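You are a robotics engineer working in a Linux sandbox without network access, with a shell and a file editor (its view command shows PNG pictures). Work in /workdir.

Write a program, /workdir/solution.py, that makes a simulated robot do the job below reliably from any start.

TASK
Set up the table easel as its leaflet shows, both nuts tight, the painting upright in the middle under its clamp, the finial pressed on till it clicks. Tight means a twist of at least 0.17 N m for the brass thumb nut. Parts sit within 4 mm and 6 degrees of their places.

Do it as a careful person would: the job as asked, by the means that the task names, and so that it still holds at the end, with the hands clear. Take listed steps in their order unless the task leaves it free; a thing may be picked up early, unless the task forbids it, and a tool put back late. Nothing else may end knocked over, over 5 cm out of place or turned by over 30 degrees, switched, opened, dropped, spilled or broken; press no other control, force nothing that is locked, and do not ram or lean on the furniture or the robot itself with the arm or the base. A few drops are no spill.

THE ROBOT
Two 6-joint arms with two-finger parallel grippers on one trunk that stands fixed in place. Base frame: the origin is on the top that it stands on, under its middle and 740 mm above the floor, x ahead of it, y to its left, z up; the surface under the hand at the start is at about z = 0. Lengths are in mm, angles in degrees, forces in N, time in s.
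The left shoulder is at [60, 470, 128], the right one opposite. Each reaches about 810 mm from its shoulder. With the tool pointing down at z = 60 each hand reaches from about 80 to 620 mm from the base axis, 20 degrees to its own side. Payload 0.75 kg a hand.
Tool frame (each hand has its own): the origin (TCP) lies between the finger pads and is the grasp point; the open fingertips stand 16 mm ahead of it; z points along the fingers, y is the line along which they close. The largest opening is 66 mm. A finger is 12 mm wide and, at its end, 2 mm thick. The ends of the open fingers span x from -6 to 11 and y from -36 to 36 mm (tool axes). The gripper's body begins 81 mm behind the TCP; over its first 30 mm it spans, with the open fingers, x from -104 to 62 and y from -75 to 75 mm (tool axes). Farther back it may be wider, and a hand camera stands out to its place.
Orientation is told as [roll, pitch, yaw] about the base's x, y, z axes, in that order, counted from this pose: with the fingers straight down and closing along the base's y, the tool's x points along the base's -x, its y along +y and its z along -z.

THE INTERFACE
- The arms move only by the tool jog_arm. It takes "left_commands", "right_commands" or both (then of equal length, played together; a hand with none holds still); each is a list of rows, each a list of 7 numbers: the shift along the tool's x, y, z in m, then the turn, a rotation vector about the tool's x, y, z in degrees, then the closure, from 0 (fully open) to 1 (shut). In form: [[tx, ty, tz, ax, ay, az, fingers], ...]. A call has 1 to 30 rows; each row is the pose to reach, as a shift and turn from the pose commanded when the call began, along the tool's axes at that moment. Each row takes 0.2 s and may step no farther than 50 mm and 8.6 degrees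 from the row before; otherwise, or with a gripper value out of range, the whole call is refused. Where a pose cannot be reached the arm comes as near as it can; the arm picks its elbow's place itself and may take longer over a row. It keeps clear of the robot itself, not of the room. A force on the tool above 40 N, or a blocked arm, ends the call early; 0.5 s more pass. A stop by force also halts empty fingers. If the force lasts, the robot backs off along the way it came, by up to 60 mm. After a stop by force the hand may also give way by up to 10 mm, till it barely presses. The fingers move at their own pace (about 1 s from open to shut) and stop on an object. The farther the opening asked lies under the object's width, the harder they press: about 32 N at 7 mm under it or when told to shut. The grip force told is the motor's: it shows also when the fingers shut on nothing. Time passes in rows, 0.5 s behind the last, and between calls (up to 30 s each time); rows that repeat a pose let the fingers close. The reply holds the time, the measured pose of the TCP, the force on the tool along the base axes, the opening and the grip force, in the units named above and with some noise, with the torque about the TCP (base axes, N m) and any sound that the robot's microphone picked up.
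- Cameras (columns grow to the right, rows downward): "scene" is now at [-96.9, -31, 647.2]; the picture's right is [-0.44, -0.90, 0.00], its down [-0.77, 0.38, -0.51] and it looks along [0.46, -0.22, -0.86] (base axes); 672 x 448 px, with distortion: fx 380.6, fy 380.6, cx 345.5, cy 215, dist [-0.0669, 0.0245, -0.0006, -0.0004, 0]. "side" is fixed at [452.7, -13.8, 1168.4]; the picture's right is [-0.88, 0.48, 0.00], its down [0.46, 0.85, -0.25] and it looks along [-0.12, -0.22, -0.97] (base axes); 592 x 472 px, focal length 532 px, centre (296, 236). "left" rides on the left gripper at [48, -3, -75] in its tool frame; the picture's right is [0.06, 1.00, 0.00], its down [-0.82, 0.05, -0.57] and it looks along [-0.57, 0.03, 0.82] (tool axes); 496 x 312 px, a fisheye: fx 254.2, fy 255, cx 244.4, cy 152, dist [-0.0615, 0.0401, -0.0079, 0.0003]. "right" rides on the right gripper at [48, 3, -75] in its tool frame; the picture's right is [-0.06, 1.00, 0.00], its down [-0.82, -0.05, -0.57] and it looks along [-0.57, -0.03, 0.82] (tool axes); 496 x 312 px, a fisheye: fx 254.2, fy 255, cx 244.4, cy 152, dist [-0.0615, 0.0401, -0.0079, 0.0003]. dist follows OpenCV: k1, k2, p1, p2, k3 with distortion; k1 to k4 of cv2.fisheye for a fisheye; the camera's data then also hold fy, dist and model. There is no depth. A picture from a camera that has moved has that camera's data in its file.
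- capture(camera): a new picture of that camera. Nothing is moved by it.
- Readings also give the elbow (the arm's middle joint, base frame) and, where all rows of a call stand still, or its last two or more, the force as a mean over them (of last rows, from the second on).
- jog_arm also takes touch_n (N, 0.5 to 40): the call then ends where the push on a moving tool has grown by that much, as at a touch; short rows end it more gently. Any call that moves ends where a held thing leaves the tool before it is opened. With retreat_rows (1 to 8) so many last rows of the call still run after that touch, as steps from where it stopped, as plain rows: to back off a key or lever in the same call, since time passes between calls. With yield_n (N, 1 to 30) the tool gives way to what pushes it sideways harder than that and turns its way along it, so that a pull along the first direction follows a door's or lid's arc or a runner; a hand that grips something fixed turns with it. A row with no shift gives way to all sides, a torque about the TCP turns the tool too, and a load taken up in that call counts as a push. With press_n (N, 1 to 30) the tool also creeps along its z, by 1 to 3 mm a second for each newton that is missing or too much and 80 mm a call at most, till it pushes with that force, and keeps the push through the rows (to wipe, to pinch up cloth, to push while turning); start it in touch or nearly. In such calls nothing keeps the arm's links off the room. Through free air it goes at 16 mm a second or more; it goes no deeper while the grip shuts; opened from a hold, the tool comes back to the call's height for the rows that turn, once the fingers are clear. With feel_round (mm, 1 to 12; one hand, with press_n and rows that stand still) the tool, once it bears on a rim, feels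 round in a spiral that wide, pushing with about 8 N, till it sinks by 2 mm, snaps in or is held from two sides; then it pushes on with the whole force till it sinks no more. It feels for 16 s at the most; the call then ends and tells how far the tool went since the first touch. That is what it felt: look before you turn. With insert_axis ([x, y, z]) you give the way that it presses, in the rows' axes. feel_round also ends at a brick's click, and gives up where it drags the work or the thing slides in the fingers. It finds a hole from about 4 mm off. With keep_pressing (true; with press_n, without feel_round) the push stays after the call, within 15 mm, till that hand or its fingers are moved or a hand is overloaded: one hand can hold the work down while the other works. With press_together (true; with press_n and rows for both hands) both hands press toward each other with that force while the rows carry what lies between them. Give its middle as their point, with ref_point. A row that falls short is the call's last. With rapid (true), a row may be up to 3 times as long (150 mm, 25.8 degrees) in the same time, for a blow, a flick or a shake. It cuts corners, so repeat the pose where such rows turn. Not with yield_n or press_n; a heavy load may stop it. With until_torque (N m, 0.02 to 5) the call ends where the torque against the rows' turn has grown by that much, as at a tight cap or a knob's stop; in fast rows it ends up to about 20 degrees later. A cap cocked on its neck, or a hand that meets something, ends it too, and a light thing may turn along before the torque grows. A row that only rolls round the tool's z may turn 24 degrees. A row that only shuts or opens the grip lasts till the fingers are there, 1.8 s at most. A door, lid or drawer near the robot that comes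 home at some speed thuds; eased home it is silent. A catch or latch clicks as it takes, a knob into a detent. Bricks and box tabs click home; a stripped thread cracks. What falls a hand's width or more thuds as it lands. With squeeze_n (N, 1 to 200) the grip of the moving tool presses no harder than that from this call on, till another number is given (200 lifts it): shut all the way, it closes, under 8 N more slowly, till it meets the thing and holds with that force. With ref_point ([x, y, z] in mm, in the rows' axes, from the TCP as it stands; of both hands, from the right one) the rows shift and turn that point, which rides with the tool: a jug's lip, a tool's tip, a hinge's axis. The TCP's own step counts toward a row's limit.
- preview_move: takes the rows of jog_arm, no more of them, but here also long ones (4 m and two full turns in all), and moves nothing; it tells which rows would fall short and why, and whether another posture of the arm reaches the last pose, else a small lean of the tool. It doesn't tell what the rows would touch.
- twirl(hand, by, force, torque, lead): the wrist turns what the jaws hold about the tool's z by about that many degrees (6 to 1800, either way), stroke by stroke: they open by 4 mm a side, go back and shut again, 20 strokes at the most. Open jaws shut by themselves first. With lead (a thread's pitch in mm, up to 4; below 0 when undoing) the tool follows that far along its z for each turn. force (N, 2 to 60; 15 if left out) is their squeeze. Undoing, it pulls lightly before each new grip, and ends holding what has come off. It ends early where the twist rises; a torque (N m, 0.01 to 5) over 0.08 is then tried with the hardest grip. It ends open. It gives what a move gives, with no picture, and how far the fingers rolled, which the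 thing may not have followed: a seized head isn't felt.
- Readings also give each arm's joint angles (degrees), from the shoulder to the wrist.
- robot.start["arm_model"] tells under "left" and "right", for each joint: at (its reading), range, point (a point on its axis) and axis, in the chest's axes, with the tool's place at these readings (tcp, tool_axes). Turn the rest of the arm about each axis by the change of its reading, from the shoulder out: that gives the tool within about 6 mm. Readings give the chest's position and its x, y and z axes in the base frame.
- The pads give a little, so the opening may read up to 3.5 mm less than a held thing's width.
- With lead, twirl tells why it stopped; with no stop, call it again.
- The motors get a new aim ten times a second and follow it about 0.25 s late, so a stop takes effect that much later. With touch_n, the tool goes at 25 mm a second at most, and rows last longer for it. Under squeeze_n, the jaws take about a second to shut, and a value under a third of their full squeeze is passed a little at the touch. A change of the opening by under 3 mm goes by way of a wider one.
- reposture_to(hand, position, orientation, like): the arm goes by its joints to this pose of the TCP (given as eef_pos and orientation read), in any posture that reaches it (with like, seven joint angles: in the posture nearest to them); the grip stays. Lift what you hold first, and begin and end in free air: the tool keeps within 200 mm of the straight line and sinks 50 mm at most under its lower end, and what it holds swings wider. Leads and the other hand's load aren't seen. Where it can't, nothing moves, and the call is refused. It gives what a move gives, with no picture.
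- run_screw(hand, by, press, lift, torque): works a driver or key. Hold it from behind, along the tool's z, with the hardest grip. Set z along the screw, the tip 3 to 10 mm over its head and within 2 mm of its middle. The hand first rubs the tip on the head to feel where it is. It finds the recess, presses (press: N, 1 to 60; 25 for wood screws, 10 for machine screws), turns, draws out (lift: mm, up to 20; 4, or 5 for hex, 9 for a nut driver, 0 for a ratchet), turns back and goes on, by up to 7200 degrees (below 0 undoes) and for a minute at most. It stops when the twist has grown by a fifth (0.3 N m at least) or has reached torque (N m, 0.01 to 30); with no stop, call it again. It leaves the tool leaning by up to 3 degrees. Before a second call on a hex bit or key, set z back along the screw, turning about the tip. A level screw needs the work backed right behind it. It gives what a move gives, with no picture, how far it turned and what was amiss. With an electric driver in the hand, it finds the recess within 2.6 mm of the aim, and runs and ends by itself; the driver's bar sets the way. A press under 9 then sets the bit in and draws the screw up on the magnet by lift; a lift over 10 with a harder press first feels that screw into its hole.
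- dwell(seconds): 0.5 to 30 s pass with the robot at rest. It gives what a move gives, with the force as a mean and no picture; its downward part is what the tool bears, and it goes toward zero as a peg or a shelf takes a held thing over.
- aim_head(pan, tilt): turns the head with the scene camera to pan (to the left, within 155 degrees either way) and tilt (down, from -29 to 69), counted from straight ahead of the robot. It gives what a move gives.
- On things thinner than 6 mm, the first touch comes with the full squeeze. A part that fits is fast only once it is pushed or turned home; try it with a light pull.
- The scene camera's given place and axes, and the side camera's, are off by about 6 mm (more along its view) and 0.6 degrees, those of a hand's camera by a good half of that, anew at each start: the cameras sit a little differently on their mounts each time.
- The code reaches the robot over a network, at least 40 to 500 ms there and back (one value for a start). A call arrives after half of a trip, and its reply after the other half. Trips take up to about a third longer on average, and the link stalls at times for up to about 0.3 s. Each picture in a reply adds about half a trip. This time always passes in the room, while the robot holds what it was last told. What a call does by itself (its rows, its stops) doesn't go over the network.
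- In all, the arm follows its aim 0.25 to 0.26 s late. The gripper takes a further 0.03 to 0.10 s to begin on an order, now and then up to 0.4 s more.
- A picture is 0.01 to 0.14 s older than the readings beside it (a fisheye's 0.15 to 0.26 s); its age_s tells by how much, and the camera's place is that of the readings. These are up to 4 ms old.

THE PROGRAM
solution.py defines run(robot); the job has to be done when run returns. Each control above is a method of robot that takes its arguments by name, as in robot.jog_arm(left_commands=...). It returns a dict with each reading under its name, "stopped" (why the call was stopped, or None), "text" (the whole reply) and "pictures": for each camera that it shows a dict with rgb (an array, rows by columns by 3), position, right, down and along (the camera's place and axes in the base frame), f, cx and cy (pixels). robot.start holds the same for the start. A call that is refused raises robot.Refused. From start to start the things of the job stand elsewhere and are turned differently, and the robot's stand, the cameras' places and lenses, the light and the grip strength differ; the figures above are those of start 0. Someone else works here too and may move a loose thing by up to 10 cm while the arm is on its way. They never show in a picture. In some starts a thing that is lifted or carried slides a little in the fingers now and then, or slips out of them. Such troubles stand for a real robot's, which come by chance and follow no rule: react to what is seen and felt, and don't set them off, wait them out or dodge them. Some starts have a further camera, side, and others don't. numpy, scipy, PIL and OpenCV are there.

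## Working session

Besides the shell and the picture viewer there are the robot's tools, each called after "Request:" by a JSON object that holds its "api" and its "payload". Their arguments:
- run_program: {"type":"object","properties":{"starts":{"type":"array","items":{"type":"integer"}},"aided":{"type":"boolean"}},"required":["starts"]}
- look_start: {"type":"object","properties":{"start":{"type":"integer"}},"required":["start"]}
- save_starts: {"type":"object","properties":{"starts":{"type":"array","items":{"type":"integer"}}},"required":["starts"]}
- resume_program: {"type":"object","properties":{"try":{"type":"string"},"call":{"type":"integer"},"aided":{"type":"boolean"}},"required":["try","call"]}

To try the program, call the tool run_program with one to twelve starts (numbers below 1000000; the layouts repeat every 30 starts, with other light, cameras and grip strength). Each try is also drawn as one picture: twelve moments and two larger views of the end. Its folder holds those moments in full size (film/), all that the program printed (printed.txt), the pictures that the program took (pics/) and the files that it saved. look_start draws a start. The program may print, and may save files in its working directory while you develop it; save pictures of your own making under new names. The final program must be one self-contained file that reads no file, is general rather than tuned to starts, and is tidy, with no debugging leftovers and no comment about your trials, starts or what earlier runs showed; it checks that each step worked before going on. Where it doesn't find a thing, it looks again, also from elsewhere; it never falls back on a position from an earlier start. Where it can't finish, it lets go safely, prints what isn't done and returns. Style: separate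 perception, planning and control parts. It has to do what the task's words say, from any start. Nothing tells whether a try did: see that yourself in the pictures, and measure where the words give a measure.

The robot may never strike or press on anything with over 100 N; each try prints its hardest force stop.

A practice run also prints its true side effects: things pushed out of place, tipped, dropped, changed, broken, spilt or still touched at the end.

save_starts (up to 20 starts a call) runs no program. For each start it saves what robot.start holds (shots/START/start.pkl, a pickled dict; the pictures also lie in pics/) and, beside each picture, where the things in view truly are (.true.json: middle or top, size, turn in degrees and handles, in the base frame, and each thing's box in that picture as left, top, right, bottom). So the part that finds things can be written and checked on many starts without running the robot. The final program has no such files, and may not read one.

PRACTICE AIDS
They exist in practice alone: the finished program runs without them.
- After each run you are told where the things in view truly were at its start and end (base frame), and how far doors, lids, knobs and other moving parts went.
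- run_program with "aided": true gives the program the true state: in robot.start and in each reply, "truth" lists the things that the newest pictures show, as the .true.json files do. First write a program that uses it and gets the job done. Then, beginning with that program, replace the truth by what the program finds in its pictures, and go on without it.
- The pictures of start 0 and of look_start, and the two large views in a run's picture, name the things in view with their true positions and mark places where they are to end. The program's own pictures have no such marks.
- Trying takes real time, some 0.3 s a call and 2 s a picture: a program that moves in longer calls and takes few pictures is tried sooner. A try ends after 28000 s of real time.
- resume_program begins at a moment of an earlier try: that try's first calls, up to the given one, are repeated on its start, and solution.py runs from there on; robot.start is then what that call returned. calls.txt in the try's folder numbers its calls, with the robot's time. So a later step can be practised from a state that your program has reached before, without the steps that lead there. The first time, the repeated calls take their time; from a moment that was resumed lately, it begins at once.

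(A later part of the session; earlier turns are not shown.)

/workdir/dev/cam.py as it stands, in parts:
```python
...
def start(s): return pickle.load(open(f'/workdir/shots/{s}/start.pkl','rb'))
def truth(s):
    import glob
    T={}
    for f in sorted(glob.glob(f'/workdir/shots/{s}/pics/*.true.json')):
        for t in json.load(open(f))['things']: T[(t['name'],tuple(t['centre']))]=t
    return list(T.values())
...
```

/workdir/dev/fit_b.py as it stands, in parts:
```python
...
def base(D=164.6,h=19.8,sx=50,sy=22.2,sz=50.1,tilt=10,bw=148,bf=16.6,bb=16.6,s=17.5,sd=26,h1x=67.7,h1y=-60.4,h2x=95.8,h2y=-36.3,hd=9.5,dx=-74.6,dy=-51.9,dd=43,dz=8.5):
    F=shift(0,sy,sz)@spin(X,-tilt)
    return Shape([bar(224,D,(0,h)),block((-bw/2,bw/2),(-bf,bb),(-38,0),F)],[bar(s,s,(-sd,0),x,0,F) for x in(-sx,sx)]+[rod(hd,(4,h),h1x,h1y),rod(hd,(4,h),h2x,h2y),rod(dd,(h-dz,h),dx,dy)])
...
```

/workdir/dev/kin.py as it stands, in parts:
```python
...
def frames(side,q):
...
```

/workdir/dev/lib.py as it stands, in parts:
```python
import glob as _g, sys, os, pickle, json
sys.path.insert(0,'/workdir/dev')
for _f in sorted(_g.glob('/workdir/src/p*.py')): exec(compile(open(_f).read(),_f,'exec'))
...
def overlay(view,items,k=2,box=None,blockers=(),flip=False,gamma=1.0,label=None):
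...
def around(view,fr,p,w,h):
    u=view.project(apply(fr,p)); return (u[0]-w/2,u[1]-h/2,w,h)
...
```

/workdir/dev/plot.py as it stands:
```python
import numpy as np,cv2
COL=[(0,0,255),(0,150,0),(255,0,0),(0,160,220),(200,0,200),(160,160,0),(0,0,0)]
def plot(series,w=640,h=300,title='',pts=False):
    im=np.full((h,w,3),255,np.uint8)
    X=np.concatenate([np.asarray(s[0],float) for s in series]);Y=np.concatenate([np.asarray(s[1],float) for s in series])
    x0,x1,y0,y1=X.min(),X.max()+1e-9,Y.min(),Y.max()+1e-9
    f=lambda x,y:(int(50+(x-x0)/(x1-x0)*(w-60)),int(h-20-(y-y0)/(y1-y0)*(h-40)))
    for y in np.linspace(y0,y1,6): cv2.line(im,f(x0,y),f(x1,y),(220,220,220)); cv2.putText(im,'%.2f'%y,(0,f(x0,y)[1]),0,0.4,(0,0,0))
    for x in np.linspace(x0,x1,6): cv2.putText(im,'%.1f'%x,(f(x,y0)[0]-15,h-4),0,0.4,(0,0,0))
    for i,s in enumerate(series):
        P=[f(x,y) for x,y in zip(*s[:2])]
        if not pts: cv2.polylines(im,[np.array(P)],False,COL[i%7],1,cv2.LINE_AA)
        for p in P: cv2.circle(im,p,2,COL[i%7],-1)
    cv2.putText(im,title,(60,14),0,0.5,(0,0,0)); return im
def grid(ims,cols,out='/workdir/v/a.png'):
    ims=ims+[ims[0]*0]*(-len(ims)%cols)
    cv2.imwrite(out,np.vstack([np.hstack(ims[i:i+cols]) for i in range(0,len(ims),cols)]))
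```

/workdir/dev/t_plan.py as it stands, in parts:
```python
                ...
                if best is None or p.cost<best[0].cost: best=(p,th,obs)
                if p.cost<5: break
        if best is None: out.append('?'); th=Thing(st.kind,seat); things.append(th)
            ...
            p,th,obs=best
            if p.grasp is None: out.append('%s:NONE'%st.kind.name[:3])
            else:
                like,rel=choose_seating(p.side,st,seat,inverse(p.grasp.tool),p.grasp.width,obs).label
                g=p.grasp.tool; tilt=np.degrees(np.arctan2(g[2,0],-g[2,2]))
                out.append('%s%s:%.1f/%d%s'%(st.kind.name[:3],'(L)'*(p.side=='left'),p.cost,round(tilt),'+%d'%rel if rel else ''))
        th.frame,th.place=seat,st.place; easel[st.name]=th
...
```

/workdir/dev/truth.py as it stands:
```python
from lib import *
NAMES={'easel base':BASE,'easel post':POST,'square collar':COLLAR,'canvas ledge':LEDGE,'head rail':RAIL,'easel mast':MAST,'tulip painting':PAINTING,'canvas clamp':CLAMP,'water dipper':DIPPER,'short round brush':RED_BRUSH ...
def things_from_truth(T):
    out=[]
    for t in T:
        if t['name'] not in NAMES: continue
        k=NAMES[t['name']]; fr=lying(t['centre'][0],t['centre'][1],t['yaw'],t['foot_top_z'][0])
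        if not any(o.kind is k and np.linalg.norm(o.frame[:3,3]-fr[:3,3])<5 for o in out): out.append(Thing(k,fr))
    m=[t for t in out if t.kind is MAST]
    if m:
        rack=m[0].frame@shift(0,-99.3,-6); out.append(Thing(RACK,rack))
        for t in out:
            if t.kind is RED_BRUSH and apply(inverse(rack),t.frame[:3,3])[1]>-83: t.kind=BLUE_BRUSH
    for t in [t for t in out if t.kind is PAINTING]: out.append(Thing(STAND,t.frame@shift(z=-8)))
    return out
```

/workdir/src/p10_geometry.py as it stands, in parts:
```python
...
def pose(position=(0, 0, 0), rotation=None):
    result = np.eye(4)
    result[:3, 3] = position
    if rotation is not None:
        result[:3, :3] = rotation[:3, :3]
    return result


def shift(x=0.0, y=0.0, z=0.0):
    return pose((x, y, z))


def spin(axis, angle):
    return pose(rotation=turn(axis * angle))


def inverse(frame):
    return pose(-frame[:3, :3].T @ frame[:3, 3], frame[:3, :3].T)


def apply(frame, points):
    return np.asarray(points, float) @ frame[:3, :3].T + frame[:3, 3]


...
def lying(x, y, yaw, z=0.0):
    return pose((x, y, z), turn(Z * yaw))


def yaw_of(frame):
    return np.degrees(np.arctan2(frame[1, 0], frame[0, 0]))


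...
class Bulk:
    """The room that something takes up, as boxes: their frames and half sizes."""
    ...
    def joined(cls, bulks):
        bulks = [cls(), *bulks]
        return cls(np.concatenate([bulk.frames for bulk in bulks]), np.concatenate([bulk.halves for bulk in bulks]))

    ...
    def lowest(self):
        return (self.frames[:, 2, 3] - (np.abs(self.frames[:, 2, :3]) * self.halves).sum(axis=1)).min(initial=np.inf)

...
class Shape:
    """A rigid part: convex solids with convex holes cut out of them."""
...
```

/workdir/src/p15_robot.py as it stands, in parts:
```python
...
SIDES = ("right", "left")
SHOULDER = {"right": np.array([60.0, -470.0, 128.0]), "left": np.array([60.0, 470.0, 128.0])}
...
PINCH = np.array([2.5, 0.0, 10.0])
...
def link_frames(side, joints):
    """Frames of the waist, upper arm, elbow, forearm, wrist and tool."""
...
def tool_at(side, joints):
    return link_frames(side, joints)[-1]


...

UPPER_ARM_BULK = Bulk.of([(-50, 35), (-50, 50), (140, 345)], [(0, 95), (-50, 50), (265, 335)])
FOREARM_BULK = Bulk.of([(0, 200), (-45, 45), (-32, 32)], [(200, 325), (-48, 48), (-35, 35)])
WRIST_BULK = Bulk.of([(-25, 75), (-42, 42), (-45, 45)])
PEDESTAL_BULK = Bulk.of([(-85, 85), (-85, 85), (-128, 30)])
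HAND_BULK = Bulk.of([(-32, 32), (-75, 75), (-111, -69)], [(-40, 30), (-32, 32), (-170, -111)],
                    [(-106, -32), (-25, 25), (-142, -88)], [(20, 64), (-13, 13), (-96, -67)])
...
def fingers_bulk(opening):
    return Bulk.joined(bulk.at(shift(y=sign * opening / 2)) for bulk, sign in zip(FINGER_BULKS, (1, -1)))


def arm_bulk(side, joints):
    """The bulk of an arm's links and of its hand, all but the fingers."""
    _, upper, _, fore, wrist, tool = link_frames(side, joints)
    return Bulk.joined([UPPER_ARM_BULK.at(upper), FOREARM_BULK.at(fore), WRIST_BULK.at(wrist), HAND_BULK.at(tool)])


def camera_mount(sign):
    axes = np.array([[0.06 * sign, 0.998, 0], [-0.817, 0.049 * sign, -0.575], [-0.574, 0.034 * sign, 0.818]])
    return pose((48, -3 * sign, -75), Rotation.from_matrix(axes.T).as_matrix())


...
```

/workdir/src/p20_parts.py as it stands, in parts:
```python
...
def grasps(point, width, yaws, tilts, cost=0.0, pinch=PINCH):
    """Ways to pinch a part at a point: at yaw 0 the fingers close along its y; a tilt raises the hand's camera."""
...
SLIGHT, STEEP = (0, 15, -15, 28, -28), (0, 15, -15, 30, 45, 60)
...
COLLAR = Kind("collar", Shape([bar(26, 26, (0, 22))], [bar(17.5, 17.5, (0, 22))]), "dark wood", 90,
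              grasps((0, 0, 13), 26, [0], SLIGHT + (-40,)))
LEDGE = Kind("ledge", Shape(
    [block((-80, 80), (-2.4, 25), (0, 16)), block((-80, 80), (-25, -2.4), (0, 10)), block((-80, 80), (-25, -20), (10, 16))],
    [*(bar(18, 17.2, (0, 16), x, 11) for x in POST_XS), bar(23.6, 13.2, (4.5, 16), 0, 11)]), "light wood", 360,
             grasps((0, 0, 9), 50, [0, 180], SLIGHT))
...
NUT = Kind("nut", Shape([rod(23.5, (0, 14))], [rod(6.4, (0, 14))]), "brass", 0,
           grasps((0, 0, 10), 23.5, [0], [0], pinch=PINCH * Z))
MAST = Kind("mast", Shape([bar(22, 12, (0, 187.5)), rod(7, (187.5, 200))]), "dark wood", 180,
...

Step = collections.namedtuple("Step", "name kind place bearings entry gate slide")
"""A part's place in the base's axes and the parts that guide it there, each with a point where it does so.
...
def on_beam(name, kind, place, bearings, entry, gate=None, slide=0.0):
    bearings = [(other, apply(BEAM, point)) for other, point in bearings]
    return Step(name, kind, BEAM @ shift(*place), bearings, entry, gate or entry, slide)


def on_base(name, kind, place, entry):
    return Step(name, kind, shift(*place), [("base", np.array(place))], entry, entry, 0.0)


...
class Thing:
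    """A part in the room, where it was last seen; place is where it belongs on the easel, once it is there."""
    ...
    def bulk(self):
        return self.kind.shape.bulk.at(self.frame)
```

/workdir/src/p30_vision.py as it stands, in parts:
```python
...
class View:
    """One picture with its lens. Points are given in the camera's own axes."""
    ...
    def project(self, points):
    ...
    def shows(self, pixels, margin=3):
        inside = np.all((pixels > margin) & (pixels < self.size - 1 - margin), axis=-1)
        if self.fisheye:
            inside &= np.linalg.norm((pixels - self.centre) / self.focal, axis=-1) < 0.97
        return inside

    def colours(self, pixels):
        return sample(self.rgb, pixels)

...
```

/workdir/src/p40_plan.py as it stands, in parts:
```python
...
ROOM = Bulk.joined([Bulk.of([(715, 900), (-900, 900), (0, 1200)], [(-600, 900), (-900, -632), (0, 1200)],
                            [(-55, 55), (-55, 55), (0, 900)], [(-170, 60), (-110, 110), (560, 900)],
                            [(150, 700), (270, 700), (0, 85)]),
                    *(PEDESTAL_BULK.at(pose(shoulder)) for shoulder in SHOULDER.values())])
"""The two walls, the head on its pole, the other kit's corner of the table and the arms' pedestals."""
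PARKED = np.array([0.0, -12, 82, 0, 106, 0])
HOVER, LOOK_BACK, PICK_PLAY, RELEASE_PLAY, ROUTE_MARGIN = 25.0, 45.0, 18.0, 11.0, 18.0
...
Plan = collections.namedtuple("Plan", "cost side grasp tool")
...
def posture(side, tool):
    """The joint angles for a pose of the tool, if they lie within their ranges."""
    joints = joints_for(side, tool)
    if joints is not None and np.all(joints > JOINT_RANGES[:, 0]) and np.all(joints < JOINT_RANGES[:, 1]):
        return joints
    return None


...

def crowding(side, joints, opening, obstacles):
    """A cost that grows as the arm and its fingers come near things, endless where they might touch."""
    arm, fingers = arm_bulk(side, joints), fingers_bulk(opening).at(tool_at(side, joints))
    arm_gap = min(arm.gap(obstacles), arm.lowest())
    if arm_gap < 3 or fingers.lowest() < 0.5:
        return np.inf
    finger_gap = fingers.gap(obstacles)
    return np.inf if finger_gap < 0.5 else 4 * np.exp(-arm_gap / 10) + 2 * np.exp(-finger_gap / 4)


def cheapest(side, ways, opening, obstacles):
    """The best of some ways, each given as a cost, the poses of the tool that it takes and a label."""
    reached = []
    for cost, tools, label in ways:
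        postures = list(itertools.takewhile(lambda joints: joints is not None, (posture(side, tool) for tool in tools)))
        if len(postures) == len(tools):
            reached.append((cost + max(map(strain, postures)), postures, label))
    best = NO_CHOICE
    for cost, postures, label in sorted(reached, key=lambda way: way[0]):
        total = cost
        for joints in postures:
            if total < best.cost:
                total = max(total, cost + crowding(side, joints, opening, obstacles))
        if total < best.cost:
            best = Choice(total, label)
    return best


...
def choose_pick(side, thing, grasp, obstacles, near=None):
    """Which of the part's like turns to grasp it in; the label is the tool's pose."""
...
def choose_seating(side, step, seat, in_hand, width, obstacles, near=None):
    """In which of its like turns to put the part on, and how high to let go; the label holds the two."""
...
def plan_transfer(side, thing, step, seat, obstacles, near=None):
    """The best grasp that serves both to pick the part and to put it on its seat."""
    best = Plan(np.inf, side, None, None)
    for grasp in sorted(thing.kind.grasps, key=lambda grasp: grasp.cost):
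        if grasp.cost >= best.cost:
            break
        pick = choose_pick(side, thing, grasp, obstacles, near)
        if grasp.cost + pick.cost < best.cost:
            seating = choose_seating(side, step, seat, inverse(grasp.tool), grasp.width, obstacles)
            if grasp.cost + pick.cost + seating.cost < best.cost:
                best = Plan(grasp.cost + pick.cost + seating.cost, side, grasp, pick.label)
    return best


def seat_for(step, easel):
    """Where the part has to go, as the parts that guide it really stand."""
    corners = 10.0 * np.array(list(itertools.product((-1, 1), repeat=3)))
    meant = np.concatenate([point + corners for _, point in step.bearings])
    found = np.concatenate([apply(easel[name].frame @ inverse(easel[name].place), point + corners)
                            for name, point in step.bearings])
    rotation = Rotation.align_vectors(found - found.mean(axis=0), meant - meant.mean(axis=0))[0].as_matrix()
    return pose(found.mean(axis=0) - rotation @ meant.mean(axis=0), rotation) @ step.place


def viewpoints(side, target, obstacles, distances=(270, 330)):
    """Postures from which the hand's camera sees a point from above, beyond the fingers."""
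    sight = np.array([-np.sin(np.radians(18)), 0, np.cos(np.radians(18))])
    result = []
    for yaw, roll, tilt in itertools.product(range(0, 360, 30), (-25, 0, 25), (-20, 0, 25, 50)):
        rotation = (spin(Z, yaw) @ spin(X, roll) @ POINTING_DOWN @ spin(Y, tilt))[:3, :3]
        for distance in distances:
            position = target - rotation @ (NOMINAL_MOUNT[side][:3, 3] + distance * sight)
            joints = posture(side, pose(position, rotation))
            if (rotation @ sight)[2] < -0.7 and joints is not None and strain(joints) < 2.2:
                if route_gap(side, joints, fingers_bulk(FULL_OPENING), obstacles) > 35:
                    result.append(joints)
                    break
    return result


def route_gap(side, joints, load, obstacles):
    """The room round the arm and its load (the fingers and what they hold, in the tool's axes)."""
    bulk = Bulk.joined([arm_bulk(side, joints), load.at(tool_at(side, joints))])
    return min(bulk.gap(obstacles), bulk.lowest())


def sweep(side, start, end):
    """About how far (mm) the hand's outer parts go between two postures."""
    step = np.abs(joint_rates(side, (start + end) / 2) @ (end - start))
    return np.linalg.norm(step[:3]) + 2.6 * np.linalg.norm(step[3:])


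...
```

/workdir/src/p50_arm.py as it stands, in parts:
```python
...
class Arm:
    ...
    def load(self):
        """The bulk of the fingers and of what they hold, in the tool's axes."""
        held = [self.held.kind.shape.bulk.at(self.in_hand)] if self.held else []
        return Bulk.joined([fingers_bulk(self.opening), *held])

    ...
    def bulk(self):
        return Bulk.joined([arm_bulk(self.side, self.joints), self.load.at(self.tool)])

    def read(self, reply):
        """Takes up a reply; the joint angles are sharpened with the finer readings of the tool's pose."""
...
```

```bash
cd /workdir; cat > dev/t_why.py <<'E'
import sys,time; sys.path.insert(0,'/workdir/dev')
from lib import *
from truth import things_from_truth
name=sys.argv[1]
for s in map(int,sys.argv[2:]):
    things=things_from_truth(C.truth(s)); base=[t for t in things if t.kind is BASE][0]; base.place=np.eye(4); easel={'base':base}
    for st in STEPS:
        seat=seat_for(st,easel); c=[t for t in things if t.kind is st.kind and t.place is None]
        if not c: c=[Thing(st.kind,seat)]; things+=c
        if st.name==name:
          for th in c:
            obs=Bulk.joined([ROOM]+[t.bulk for t in things if t is not th]); rk=[t for t in things if t.kind is RACK][0]
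            print(s,th.frame[:2,3].round(),'yaw',round(yaw_of(th.frame)),'in rack',apply(inverse(rk.frame),th.frame[:3,3]).round(),'base',base.frame[:2,3],round(yaw_of(base.frame)))
            print('   ',' '.join('%.1f|%.1f|%.1f'%(choose_pick('right',th,g,obs).cost,choose_pick('left',th,g,obs).cost,choose_seating('right',st,seat,inverse(g.tool),g.width,obs).cost) for g in th.kind.grasps).replace('inf','-'))
            if th.kind.name in('nut','ledge'):
                g=th.kind.grasps[0]; o=[]
                for like in th.kind.turns[::2]:
                    T=th.frame@like@g.tool; q=posture('right',T)
                    if q is None: o.append('ik'); continue
                    b=arm_bulk('right',q); gs=[(b.gap(t.bulk),t.kind.name) for t in things if t is not th]+[(b.gap(Bulk(ROOM.frames[i:i+1],ROOM.halves[i:i+1])),'room%d'%i) for i in range(len(ROOM.frames))]
                    o.append('%s%d'%min(gs)[::-1])
                print('   ',' '.join(o))
        th=c[0]; th.frame,th.place=seat,st.place; easel[st.name]=th
E
python3 dev/t_why.py "left nut" 1 3 4 12 19 26; python3 dev/t_why.py ledge 4 10 17 20;  python3 dev/t_why.py clamp 0 1 5 6 13
```

```text
1 [ 294. -526.] yaw -27 in rack [111. -64.   0.] base [ 242. -230.] -90
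    0.6|-|1.0
    room124 room129 room125 blue brush27 blue brush1 red brush6 room124 room129 room125 room10 room1-1 room13
1 [ 175. -471.] yaw 9 in rack [  43. -177.    0.] base [ 242. -230.] -90
    -|-|1.0
    room5-35 room5-42 room5-51 room5-49 room5-49 room5-49 room5-49 room5-49 room5-51 room5-49 room5-48 room5-34
3 [ 188. -509.] yaw 6 in rack [  94. -126.    0.] base [ 321. -217.] -80
    -|-|1.2
    room5-22 room5-26 room5-38 room5-34 room5-39 ik room5-50 room5-36 room5-38 room5-34 room5-36 room5-20
3 [ 285. -499.] yaw -9 in rack [ 88. -29.   0.] base [ 321. -217.] -80
    0.8|-|1.2
    blue brush11 blue brush14 blue brush11 blue brush18 blue brush-16 red brush4 ik blue brush14 blue brush11 room124 room125 blue brush32
4 [ 148. -346.] yaw 31 in rack [ -63. -190.    0.] base [ 297. -220.] -80
    -|-|1.1
    room1-16 room5-23 room1-16 room5-27 room5-39 room5-28 room5-37 ik room5-21 room5-27 room5-39 room5-28
4 [ 284. -521.] yaw 4 in rack [107. -48.   0.] base [ 297. -220.] -80
    0.6|-|1.1
    blue brush29 blue brush24 blue brush25 blue brush-1 red brush10 blue brush22 blue brush29 blue brush24 room14 room13 room19 blue brush22
12 [ 148. -364.] yaw 34 in rack [ -37. -172.    0.] base [ 294. -222.] -93
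    -|-|1.1
    room5-25 room5-36 room1-25 room5-47 room5-54 room5-27 room5-49 room5-49 room1-25 room5-47 room5-54 room5-27
12 [ 218. -474.] yaw 34 in rack [  73. -102.    0.] base [ 294. -222.] -93
    -|-|1.1
    red brush0 blue brush-24 red brush-26 room5-7 room5-33 ik room5-28 room5-8 room5-4 room5-7 red brush-1 red brush-5
19 [ 135. -360.] yaw -14 in rack [ -66. -217.    0.] base [ 317. -223.] -95
    -|-|1.1
    room5-53 room1-37 room1-37 room5-38 room1-37 room5-51 room5-53 room1-37 room5-49 room5-49 room1-37 room5-51
19 [ 176. -445.] yaw 4 in rack [  22. -186.    0.] base [ 317. -223.] -95
    -|-|1.1
    room5-33 room5-37 room5-50 room5-46 room5-49 room5-49 ik room5-49 room5-50 room5-46 room5-49 room5-32
26 [ 194. -373.] yaw -10 in rack [ -16. -175.   -0.] base [ 329. -222.] -85
    -|-|1.2
    red brush-21 room5-13 red brush-7 room5-11 room5-24 room5-23 room5-4 room5-47 room5-38 room5-11 room5-24 room5-23
26 [ 171. -421.] yaw 3 in rack [  33. -195.   -0.] base [ 329. -222.] -85
    -|-|1.2
    room5-38 room5-34 room5-52 room5-50 room5-54 room5-43 room5-49 room5-49 room5-52 room5-50 room5-54 room5-36
4 [117. -40.] yaw -78 in rack [-368. -232.    0.] base [ 297. -220.] -80
    -|-|6.6 -|-|7.7 -|-|8.4 -|-|8.8 -|-|- -|-|6.3 -|-|7.8 -|-|7.8 -|-|9.9 -|-|-
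    room2-17
10 [113. -43.] yaw -87 in rack [-325.  -96.    0.] base [ 333. -156.] -88
    -|-|6.9 -|-|7.8 -|-|10.6 -|-|8.9 -|-|- -|-|6.5 -|-|10.1 -|-|7.8 -|-|- -|-|-
    room2-18
17 [119. -28.] yaw -86 in rack [-335. -100.    0.] base [ 275. -161.] -93
    -|-|6.9 -|-|7.9 -|-|9.1 -|-|9.0 -|-|- -|-|6.3 -|-|8.1 -|-|7.7 -|-|- -|-|-
    room2-12
20 [112.  -8.] yaw -90 in rack [-401. -216.   -0.] base [ 334. -218.] -99
    -|-|6.8 -|-|7.8 -|-|8.9 -|-|8.9 -|-|- -|-|6.3 -|-|8.1 -|-|7.8 -|-|- -|-|-
    ik
0 [427.  70.] yaw -82 in rack [-471.  145.    0.] base [ 280. -221.] -81
    -|0.4|3.5 -|-|- -|0.3|0.8 -|-|- -|0.5|0.8 -|0.7|4.1 -|0.5|1.6 -|-|- -|0.5|1.5 -|-|- -|0.3|2.9 -|-|1.2 -|0.2|- -|-|0.9 -|0.4|- -|1.1|2.7 -|0.8|- -|-|0.9 -|0.8|- -|-|0.7
1 [376.  73.] yaw -113 in rack [-477.   80.    0.] base [ 242. -230.] -90
    -|0.1|2.0 -|2.2|- -|0.2|0.8 -|-|- -|0.5|0.9 -|1.3|2.4 -|0.9|1.2 -|2.9|- -|0.8|1.4 -|-|- -|0.2|1.9 -|0.5|1.0 -|0.3|- -|1.8|0.9 -|0.5|- -|0.4|1.5 -|0.4|- -|0.7|0.6 -|0.6|- -|1.9|0.5
5 [379. 107.] yaw -99 in rack [-520.   20.   -0.] base [ 249. -228.] -84
    -|0.1|2.3 -|0.4|- -|0.2|0.8 -|-|- -|0.5|0.8 -|0.8|2.8 -|0.6|1.3 -|1.2|- -|0.6|1.4 -|6.1|- -|0.2|2.1 -|0.3|1.0 -|0.3|- -|1.3|0.8 -|0.5|- -|0.6|1.7 -|0.7|- -|0.8|0.7 -|-|- -|1.7|0.6
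6 [409.  86.] yaw -95 in rack [-505.   63.   -0.] base [ 310. -233.] -92
    -|0.3|3.8 -|2.6|- -|0.3|0.9 -|-|- -|0.5|0.8 -|0.9|4.1 -|0.6|1.4 -|2.6|- -|0.6|1.4 -|-|- -|0.2|3.1 -|1.1|1.2 -|0.3|- -|-|0.9 -|0.5|- -|0.6|2.8 -|0.6|- -|1.5|0.8 -|1.2|- -|-|0.6
13 [434. 115.] yaw -122 in rack [-475.  118.    0.] base [ 260. -155.] -88
    -|0.1|- -|-|- -|0.1|1.1 -|-|- -|0.5|0.9 -|3.1|- -|2.5|1.4 -|-|- -|1.9|1.3 -|-|- -|0.3|4.0 -|0.4|1.2 -|0.4|- -|0.7|0.9 -|0.6|- -|0.4|- -|0.6|- -|0.6|0.7 -|3.1|- -|0.8|0.5
```

```bash
cd /workdir; cat > dev/t_ped.py <<'E'
import sys; sys.path.insert(0,'/workdir/dev')
from lib import *
ims=[]
for s in (1,19):
    st=C.start(s); v=View(st['pictures']['scene']); q=np.delete(st['right_joint angles'],2)
    W=inverse(v.pose); fr=link_frames('right',q)
    ims.append(overlay(v,[(Shape([rod(204,(0,10)),rod(130,(10,70))]),W@shift(60,-470,0)),(Shape([bar(50,100,(-58,25))]),W@fr[0])],k=3,box=around(v,W,[90,-470,80],240,200),gamma=0.5))
for s in (10,20):
    st=C.start(s); v=View(st['pictures']['scene']); W=inverse(v.pose)
    ims.append(overlay(v,[(Shape([rod(110,(0,10)),rod(44,(10,400))]),W)],k=3,box=around(v,W,[40,0,0],240,200),gamma=0.5))
grid(ims,2)
E
python3 dev/t_ped.py
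```

```text
(no output)
```

View /workdir/v/a.png

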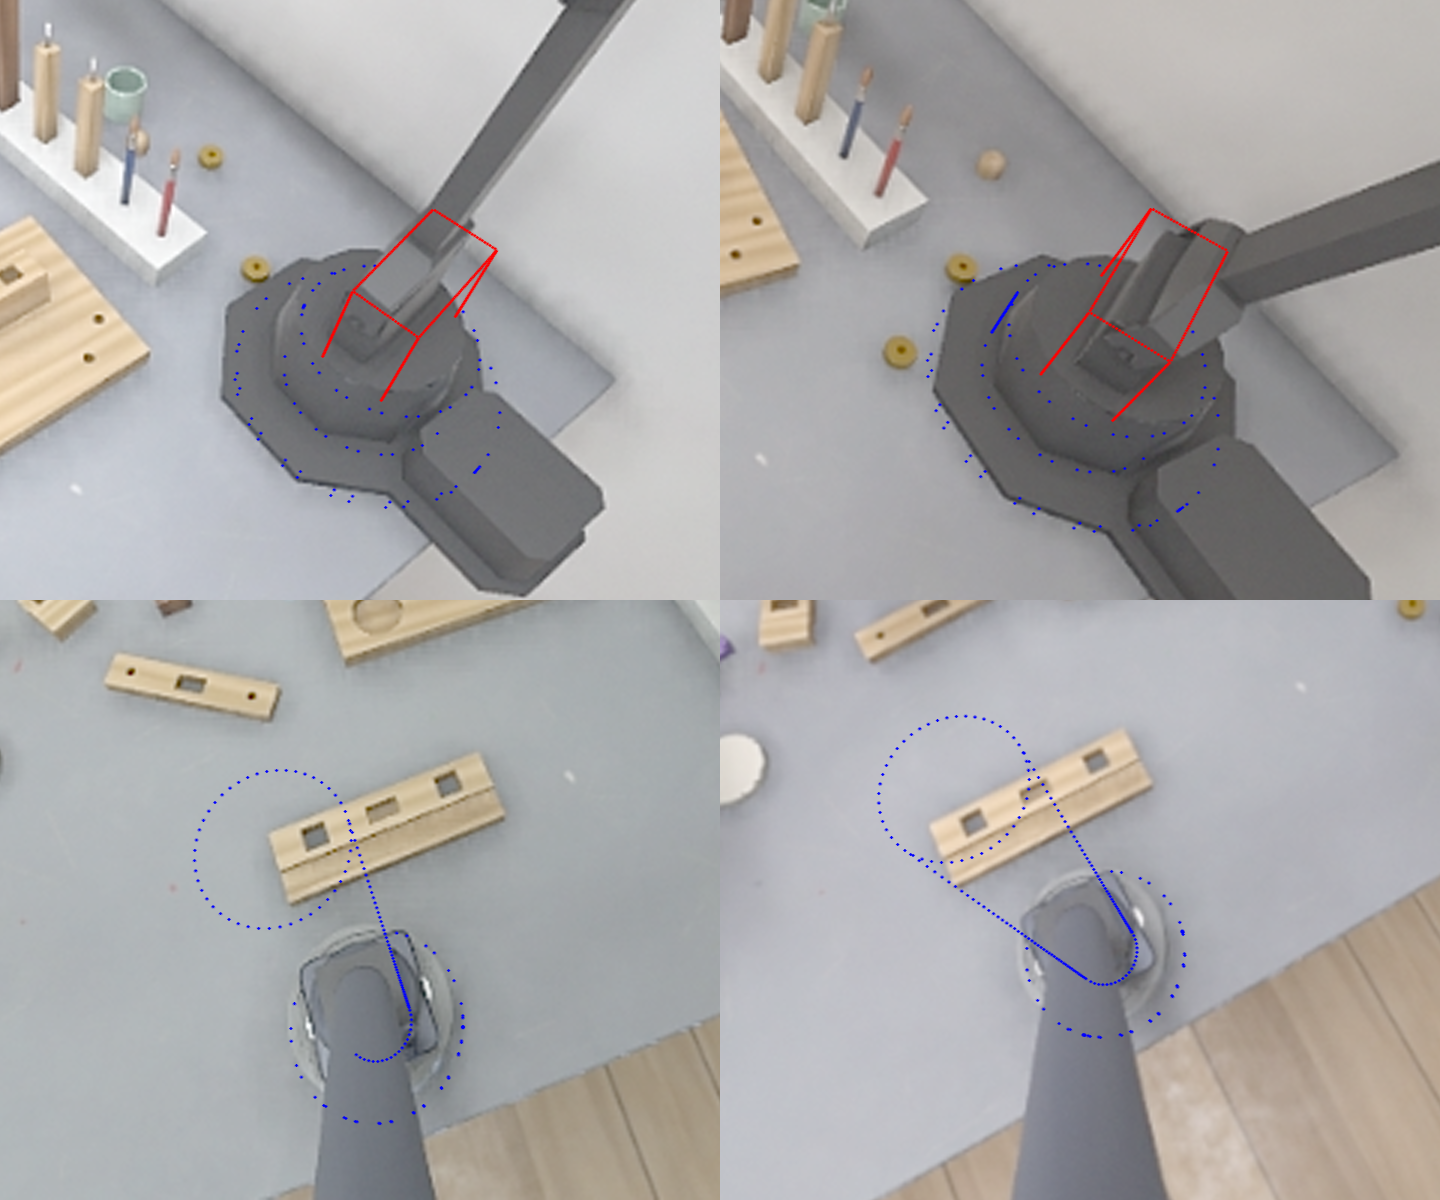

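```bash
cd /workdir; cat > dev/t_wall.py <<'E'
import sys; sys.path.insert(0,'/workdir/dev')
from lib import *
ims=[];out=[]
for s in range(0,40):
    st=C.start(s); v=View(st['pictures']['scene']); W=inverse(v.pose); r=[]
    for axis in (0,1):
        best=[]
        for c in (np.arange(-720,-560,2.) if axis==0 else np.arange(660,800,2.)):
            for a in np.arange(-6,6.1,.5):
                t=np.linspace(-200,300,60) if axis==0 else np.linspace(-250,400,60)
                P=np.c_[250+t,c+t*np.tan(np.radians(a)),0*t] if axis==0 else np.c_[c-t*np.tan(np.radians(a)),t,0*t]
                d=np.array([0,7,0]) if axis==0 else np.array([-7,0,0])
                pa,pb=v.project(apply(W,P+d)),v.project(apply(W,P-d)); ok=v.shows(pa)&v.shows(pb)
                if ok.sum()<15: continue
                A,B=v.colours(pa[ok]),v.colours(pb[ok])
                best.append((np.median(np.abs(np.log(B/A)).sum(1)),c,a))
        r.append(max(best))
    out.append('%d: y%d/%.1f x%d/%.1f'%(s,r[0][1],r[0][2],r[1][1],r[1][2]))
print(' | '.join(out))
E
python3 dev/t_wall.py; grep -l -i "block" runs/0{09,10,11}*/printed.txt runs/00[78]*/printed.txt
```

```text
0: y-660/0.5 x750/0.5 | 1: y-650/0.5 x766/-0.5 | 2: y-652/0.0 x748/-2.0 | 3: y-644/0.0 x768/-1.0 | 4: y-654/0.5 x752/0.0 | 5: y-650/0.5 x754/-1.5 | 6: y-640/0.5 x740/-0.5 | 7: y-656/-1.0 x768/-1.5 | 8: y-644/0.0 x734/-5.0 | 9: y-654/0.0 x746/-1.5 | 10: y-606/0.0 x772/-0.5 | 11: y-636/0.0 x758/-1.0 | 12: y-642/-0.5 x678/5.0 | 13: y-606/0.0 x770/-4.0 | 14: y-608/0.5 x768/-0.5 | 15: y-646/0.0 x748/-1.0 | 16: y-612/-1.0 x764/-1.0 | 17: y-608/-0.5 x778/-1.5 | 18: y-654/0.0 x764/-1.5 | 19: y-662/0.5 x746/0.0 | 20: y-640/0.0 x734/-3.5 | 21: y-670/-0.5 x760/-1.0 | 22: y-654/-0.5 x756/-0.5 | 23: y-602/1.0 x750/2.0 | 24: y-582/0.5 x744/1.0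 | 25: y-650/-0.5 x762/-1.0 | 26: y-648/0.0 x748/-2.0 | 27: y-646/0.0 x752/0.5 | 28: y-600/0.5 x728/0.5 | 29: y-628/-0.5 x776/0.5 | 30: y-646/0.5 x760/-1.0 | 31: y-668/-0.5 x764/0.0 | 32: y-640/-0.5 x758/3.0 | 33: y-654/0.5 x756/1.0 | 34: y-654/-0.5 x736/-5.0 | 35: y-666/1.5 x764/2.0 | 36: y-638/1.0 x724/-0.5 | 37: y-666/0.5 x764/0.5 | 38: y-648/0.0 x774/-1.0 | 39: y-662/0.5 x746/0.5
runs/008_start23/printed.txt/workdir/dev/t_wall.py:16: RuntimeWarning: divide by zero encountered in divide
  best.append((np.median(np.abs(np.log(B/A)).sum(1)),c,a))
/workdir/dev/t_wall.py:16: RuntimeWarning: divide by zero encountered in log
  best.append((np.median(np.abs(np.log(B/A)).sum(1)),c,a))
```

```bash
cd /workdir; python3 - <<'E'
p='/workdir/src/p15_robot.py'; s=open(p).read()
a=s.index("UPPER_ARM_BULK ="); b=s.index("FOREARM_BULK =")
s=s[:a]+'''def octagon(width, zs):
    strip = Bulk.of([(-width / 2, width / 2), (-0.21 * width, 0.21 * width), zs])
    return Bulk.joined(strip.at(spin(Z, yaw)) for yaw in (0, 45, 90, 135))


SHOULDER_BULK = Bulk.of([(-28, 28), (-48, 48), (-58, 26)])
UPPER_ARM_BULK = Bulk.of([(-18, 18), (-20, 20), (70, 318)], [(10, 95), (-48, 48), (270, 328)])
'''+s[b:]
s=s.replace("PEDESTAL_BULK = Bulk.of([(-85, 85), (-85, 85), (-128, 30)])","PEDESTAL_BULK = Bulk.joined([octagon(194, (-128, -118)), octagon(136, (-128, -56)), Bulk.of([(-190, 0), (-50, 50), (-128, -70)])])")
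a=s.index("def arm_bulk"); b=s.index("def camera_mount")
s=s[:a]+'''def arm_bulks(side, joints, load):
    """The bulks of the shoulder, upper arm, forearm and hand; load rides along, and is told in the tool's axes."""
    waist, upper, _, fore, wrist, tool = link_frames(side, joints)
    return (SHOULDER_BULK.at(waist), UPPER_ARM_BULK.at(upper), FOREARM_BULK.at(fore),
            Bulk.joined([WRIST_BULK.at(wrist), HAND_BULK.at(tool), load.at(tool)]))


'''+s[b:]
open(p,'w').write(s)
p='/workdir/src/p40_plan.py'; s=open(p).read()
a=s.index("ROOM = "); b=s.index("PARKED =")
s=s[:a]+'''FIXTURES = Bulk.joined([Bulk.of([(720, 900), (-900, 900), (0, 1200)], [(-50, 50), (-50, 50), (0, 35)],
                                [(-150, 26), (-40, 40), (0, 900)], [(-200, 20), (-130, 110), (560, 900)],
                                [(150, 700), (290, 700), (0, 85)]),
                        *(PEDESTAL_BULK.at(pose(shoulder)) for shoulder in SHOULDER.values())])
"""The back wall, the head with its pole and foot, the other kit's end of the table, and the arms' pedestals."""
'''+s[b:]
a=s.index("def crowding"); b=s.index("def cheapest")
s=s[:a]+'''def room_round(side, joints, load, obstacles):
    """The least gap from the arm and its load (told in the tool's axes) to things, the table and the arm itself."""
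    shoulder, upper, fore, hand = arm_bulks(side, joints, load)
    return min(Bulk.joined([upper, fore, hand]).gap(obstacles), hand.gap(Bulk.joined([shoulder, upper])), hand.lowest())


def crowding(side, joints, opening, obstacles):
    """A cost that grows as the arm and its fingers come near things, endless where they might touch."""
    arm_gap, fingers = room_round(side, joints, Bulk(), obstacles), fingers_bulk(opening).at(tool_at(side, joints))
    if arm_gap < 3 or fingers.lowest() < 0.5:
        return np.inf
    finger_gap = fingers.gap(obstacles)
    return np.inf if finger_gap < 0.5 else 4 * np.exp(-arm_gap / 10) + 2 * np.exp(-finger_gap / 4)


'''+s[b:]
a=s.index("def route_gap"); b=s.index("def sweep")
s=s[:a]+s[b:]
s=s.replace("route_gap(","room_round(")
s=s.replace('''    for grasp in sorted(thing.kind.grasps, key=lambda grasp: grasp.cost):
        if grasp.cost >= best.cost:
            break
        pick =''','''    for grasp in sorted(thing.kind.grasps, key=lambda grasp: grasp.cost):
        if grasp.cost >= best.cost or step.is_screwed and grasp.cost > 0:
            break
        pick =''')
s=s.replace('''def seat_for(step''','''def free_spots(kind, obstacles):
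    """Frames for a part on the open table, the handiest for the right arm first."""
    spots = []
    for x, y in itertools.product(range(150, 481, 30), range(-510, 151, 30)):
        frame = lying(x, y, -90)
        gap = kind.shape.bulk.at(frame).gap(obstacles)
        if gap > 35:
            spots.append((abs(np.hypot(*(frame[:2, 3] - SHOULDER["right"][:2])) - 400) / 4 - gap, frame))
    return [frame for _, frame in sorted(spots, key=lambda spot: spot[0])]


def plan_relay(side, thing, step, seat, obstacles, near=None):
    """A plan to set the part down where the right arm can get a grasp that suits its seat; with that spot."""
    picks = [(grasp, choose_pick(side, thing, grasp, obstacles, near)) for grasp in thing.kind.grasps]
    picks = sorted((pair for pair in picks if pair[1].label is not None), key=lambda pair: pair[0].cost + pair[1].cost)
    best = Plan(np.inf, side, None, None), None
    spots = free_spots(thing.kind, obstacles) if picks else []
    spots = [spot for spot in spots if np.linalg.norm(spot[:2, 3] - SHOULDER[side][:2]) < 640]
    for spot, yaw in itertools.product(spots[:30:3], (0, 30, -30) if thing.kind.symmetry > 90 else (0,)):
        frame = spot @ spin(Z, yaw)
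        for grasp, pick in picks[:4]:
            cost = grasp.cost + pick.cost
            cost += choose_seating(side, on_table(thing.kind), frame, inverse(grasp.tool), grasp.width, obstacles).cost
            if cost < best[0].cost - 0.5:
                cost += plan_transfer("right", Thing(thing.kind, frame), step, seat, obstacles).cost
                if cost < best[0].cost:
                    best = Plan(cost, side, grasp, pick.label), frame
                break
    return best


def seat_for(step''')
open(p,'w').write(s)
p='/workdir/src/p20_parts.py'; s=open(p).read()
s=s.replace('"name kind place bearings entry gate slide")','"name kind place bearings entry gate slide is_screwed")')
s=s.replace("gate or entry, slide)","gate or entry, slide, kind is NUT)").replace("entry, entry, 0.0)",'''entry, entry, 0.0, False)


def on_table(kind):
    return Step(kind.name, kind, None, [], 0.0, 0.0, 0.0, False)''')
s=s.replace("23.5, [0], [0], pinch=PINCH * Z)","23.5, [0], SLIGHT + (-40,), pinch=PINCH * Z)")
open(p,'w').write(s)
p='/workdir/src/p50_arm.py'; s=open(p).read()
s=s.replace("Bulk.joined([arm_bulk(self.side, self.joints), self.load.at(self.tool)])","Bulk.joined(arm_bulks(self.side, self.joints, self.load))")
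open(p,'w').write(s)
p='/workdir/dev/t_plan.py'; s=open(p).read()
s=s.replace("obs=Bulk.joined([ROOM]+","obs=Bulk.joined([FIXTURES,Bulk.of([(-600,900),(-900,-592 if s%30 in (10,13,14,16,17,23,24,28) else -640),(0,1200)])]+").replace("p.cost<5","p.cost<11")
s=s.replace("if p.grasp is None: out.append('%s:NONE'%st.kind.name[:3])","""if p.grasp is None:
                r=min((plan_relay(side,th,st,seat,obs) for side in SIDES),key=lambda r:r[0].cost)
                out.append('%s:NONE'%st.kind.name[:3] if r[1] is None else '%s:RELAY-%s%.1f(%d,%d)'%(st.kind.name[:3],r[0].side[0],r[0].cost,*r[1][:2,3]))""")
s=s.replace("out.append('%s%s:%.1f/%d%s'","if p.cost>4.5 and (st.kind not in (COLLAR,LEDGE) or p.cost>8) or p.side=='left': out.append('%s%s:%.1f/%d%s'")
open(p,'w').write(s)
E
timeout 560 python3 dev/t_plan.py
```

```text
0 col:8.4/-28+15 cla:RELAY-l2.7(180,0) 10s
1 col:11.1/15+45 nut:6.9/0 cla:RELAY-l2.3(240,0) 9s
2 col:8.9/-28+15 cla:6.8/28 5s
3 col:9.1/-28+15 cla:4.5/-28 5s
4 col:9.0/-28+15 led:8.2/0+30 nut:RELAY-r2.4(180,-30) cla:6.9/-28 7s
5 nut:5.3/0 cla:RELAY-l2.3(240,0) 11s
6 nut:5.0/0 cla:RELAY-l2.5(300,0) 11s
7 cla:5.4/-28 5s
8 pai:5.0/75 5s
9 nut:4.7/0 pai:6.1/30 cla:4.6/28 4s
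10 col:11.3/-15+45 led:8.6/0+30 mas:4.8/45 pai:5.1/75 cla:RELAY-l3.6(240,90) 10s
11 col:8.2/-40+5 cla:RELAY-l2.3(240,30) 9s
12 col:9.0/0+45 nut:RELAY-r3.2(150,-90) cla:6.3/28 6s
13 col(L):6.6/-40+5 col:NONE led:9.0/-15+40 nut:6.0/0 cla:RELAY-l2.6(240,60) 7s
14 pai:5.1/45 cla:RELAY-l2.5(240,60) 7s
15 cla:5.0/28 4s
16 col:12.3/28+40 cla:RELAY-l2.6(240,60) 7s
17 nut:6.5/0 cla:8.3/28 4s
18 nut:5.9/0 pai(L):5.2/75 cla:RELAY-l2.7(240,30) 8s
19 nut:6.6/0 nut:RELAY-r2.5(150,-90) pai(L):5.3/75 6s
20 led:8.3/0+30 nut:RELAY-r2.5(180,-90) 6s
21  4s
22 cla:4.9/-28 4s
23 cla:RELAY-l2.6(210,60) 6s
24 led:8.8/-15+40 cla:RELAY-l2.8(240,60) 6s
25  4s
26 nut:6.3/0 cla:RELAY-l2.6(210,30) 7s
27 pai:6.9/75 cla:RELAY-l2.3(240,30) 8s
28 col:8.4/-28+15 led:8.7/-15+40 nut:RELAY-r3.0(480,-480) pai:5.1/75 cla:RELAY-l2.4(240,60) 8s
29 pai(L):4.0/45 cla:RELAY-l2.7(270,60) 8s
```

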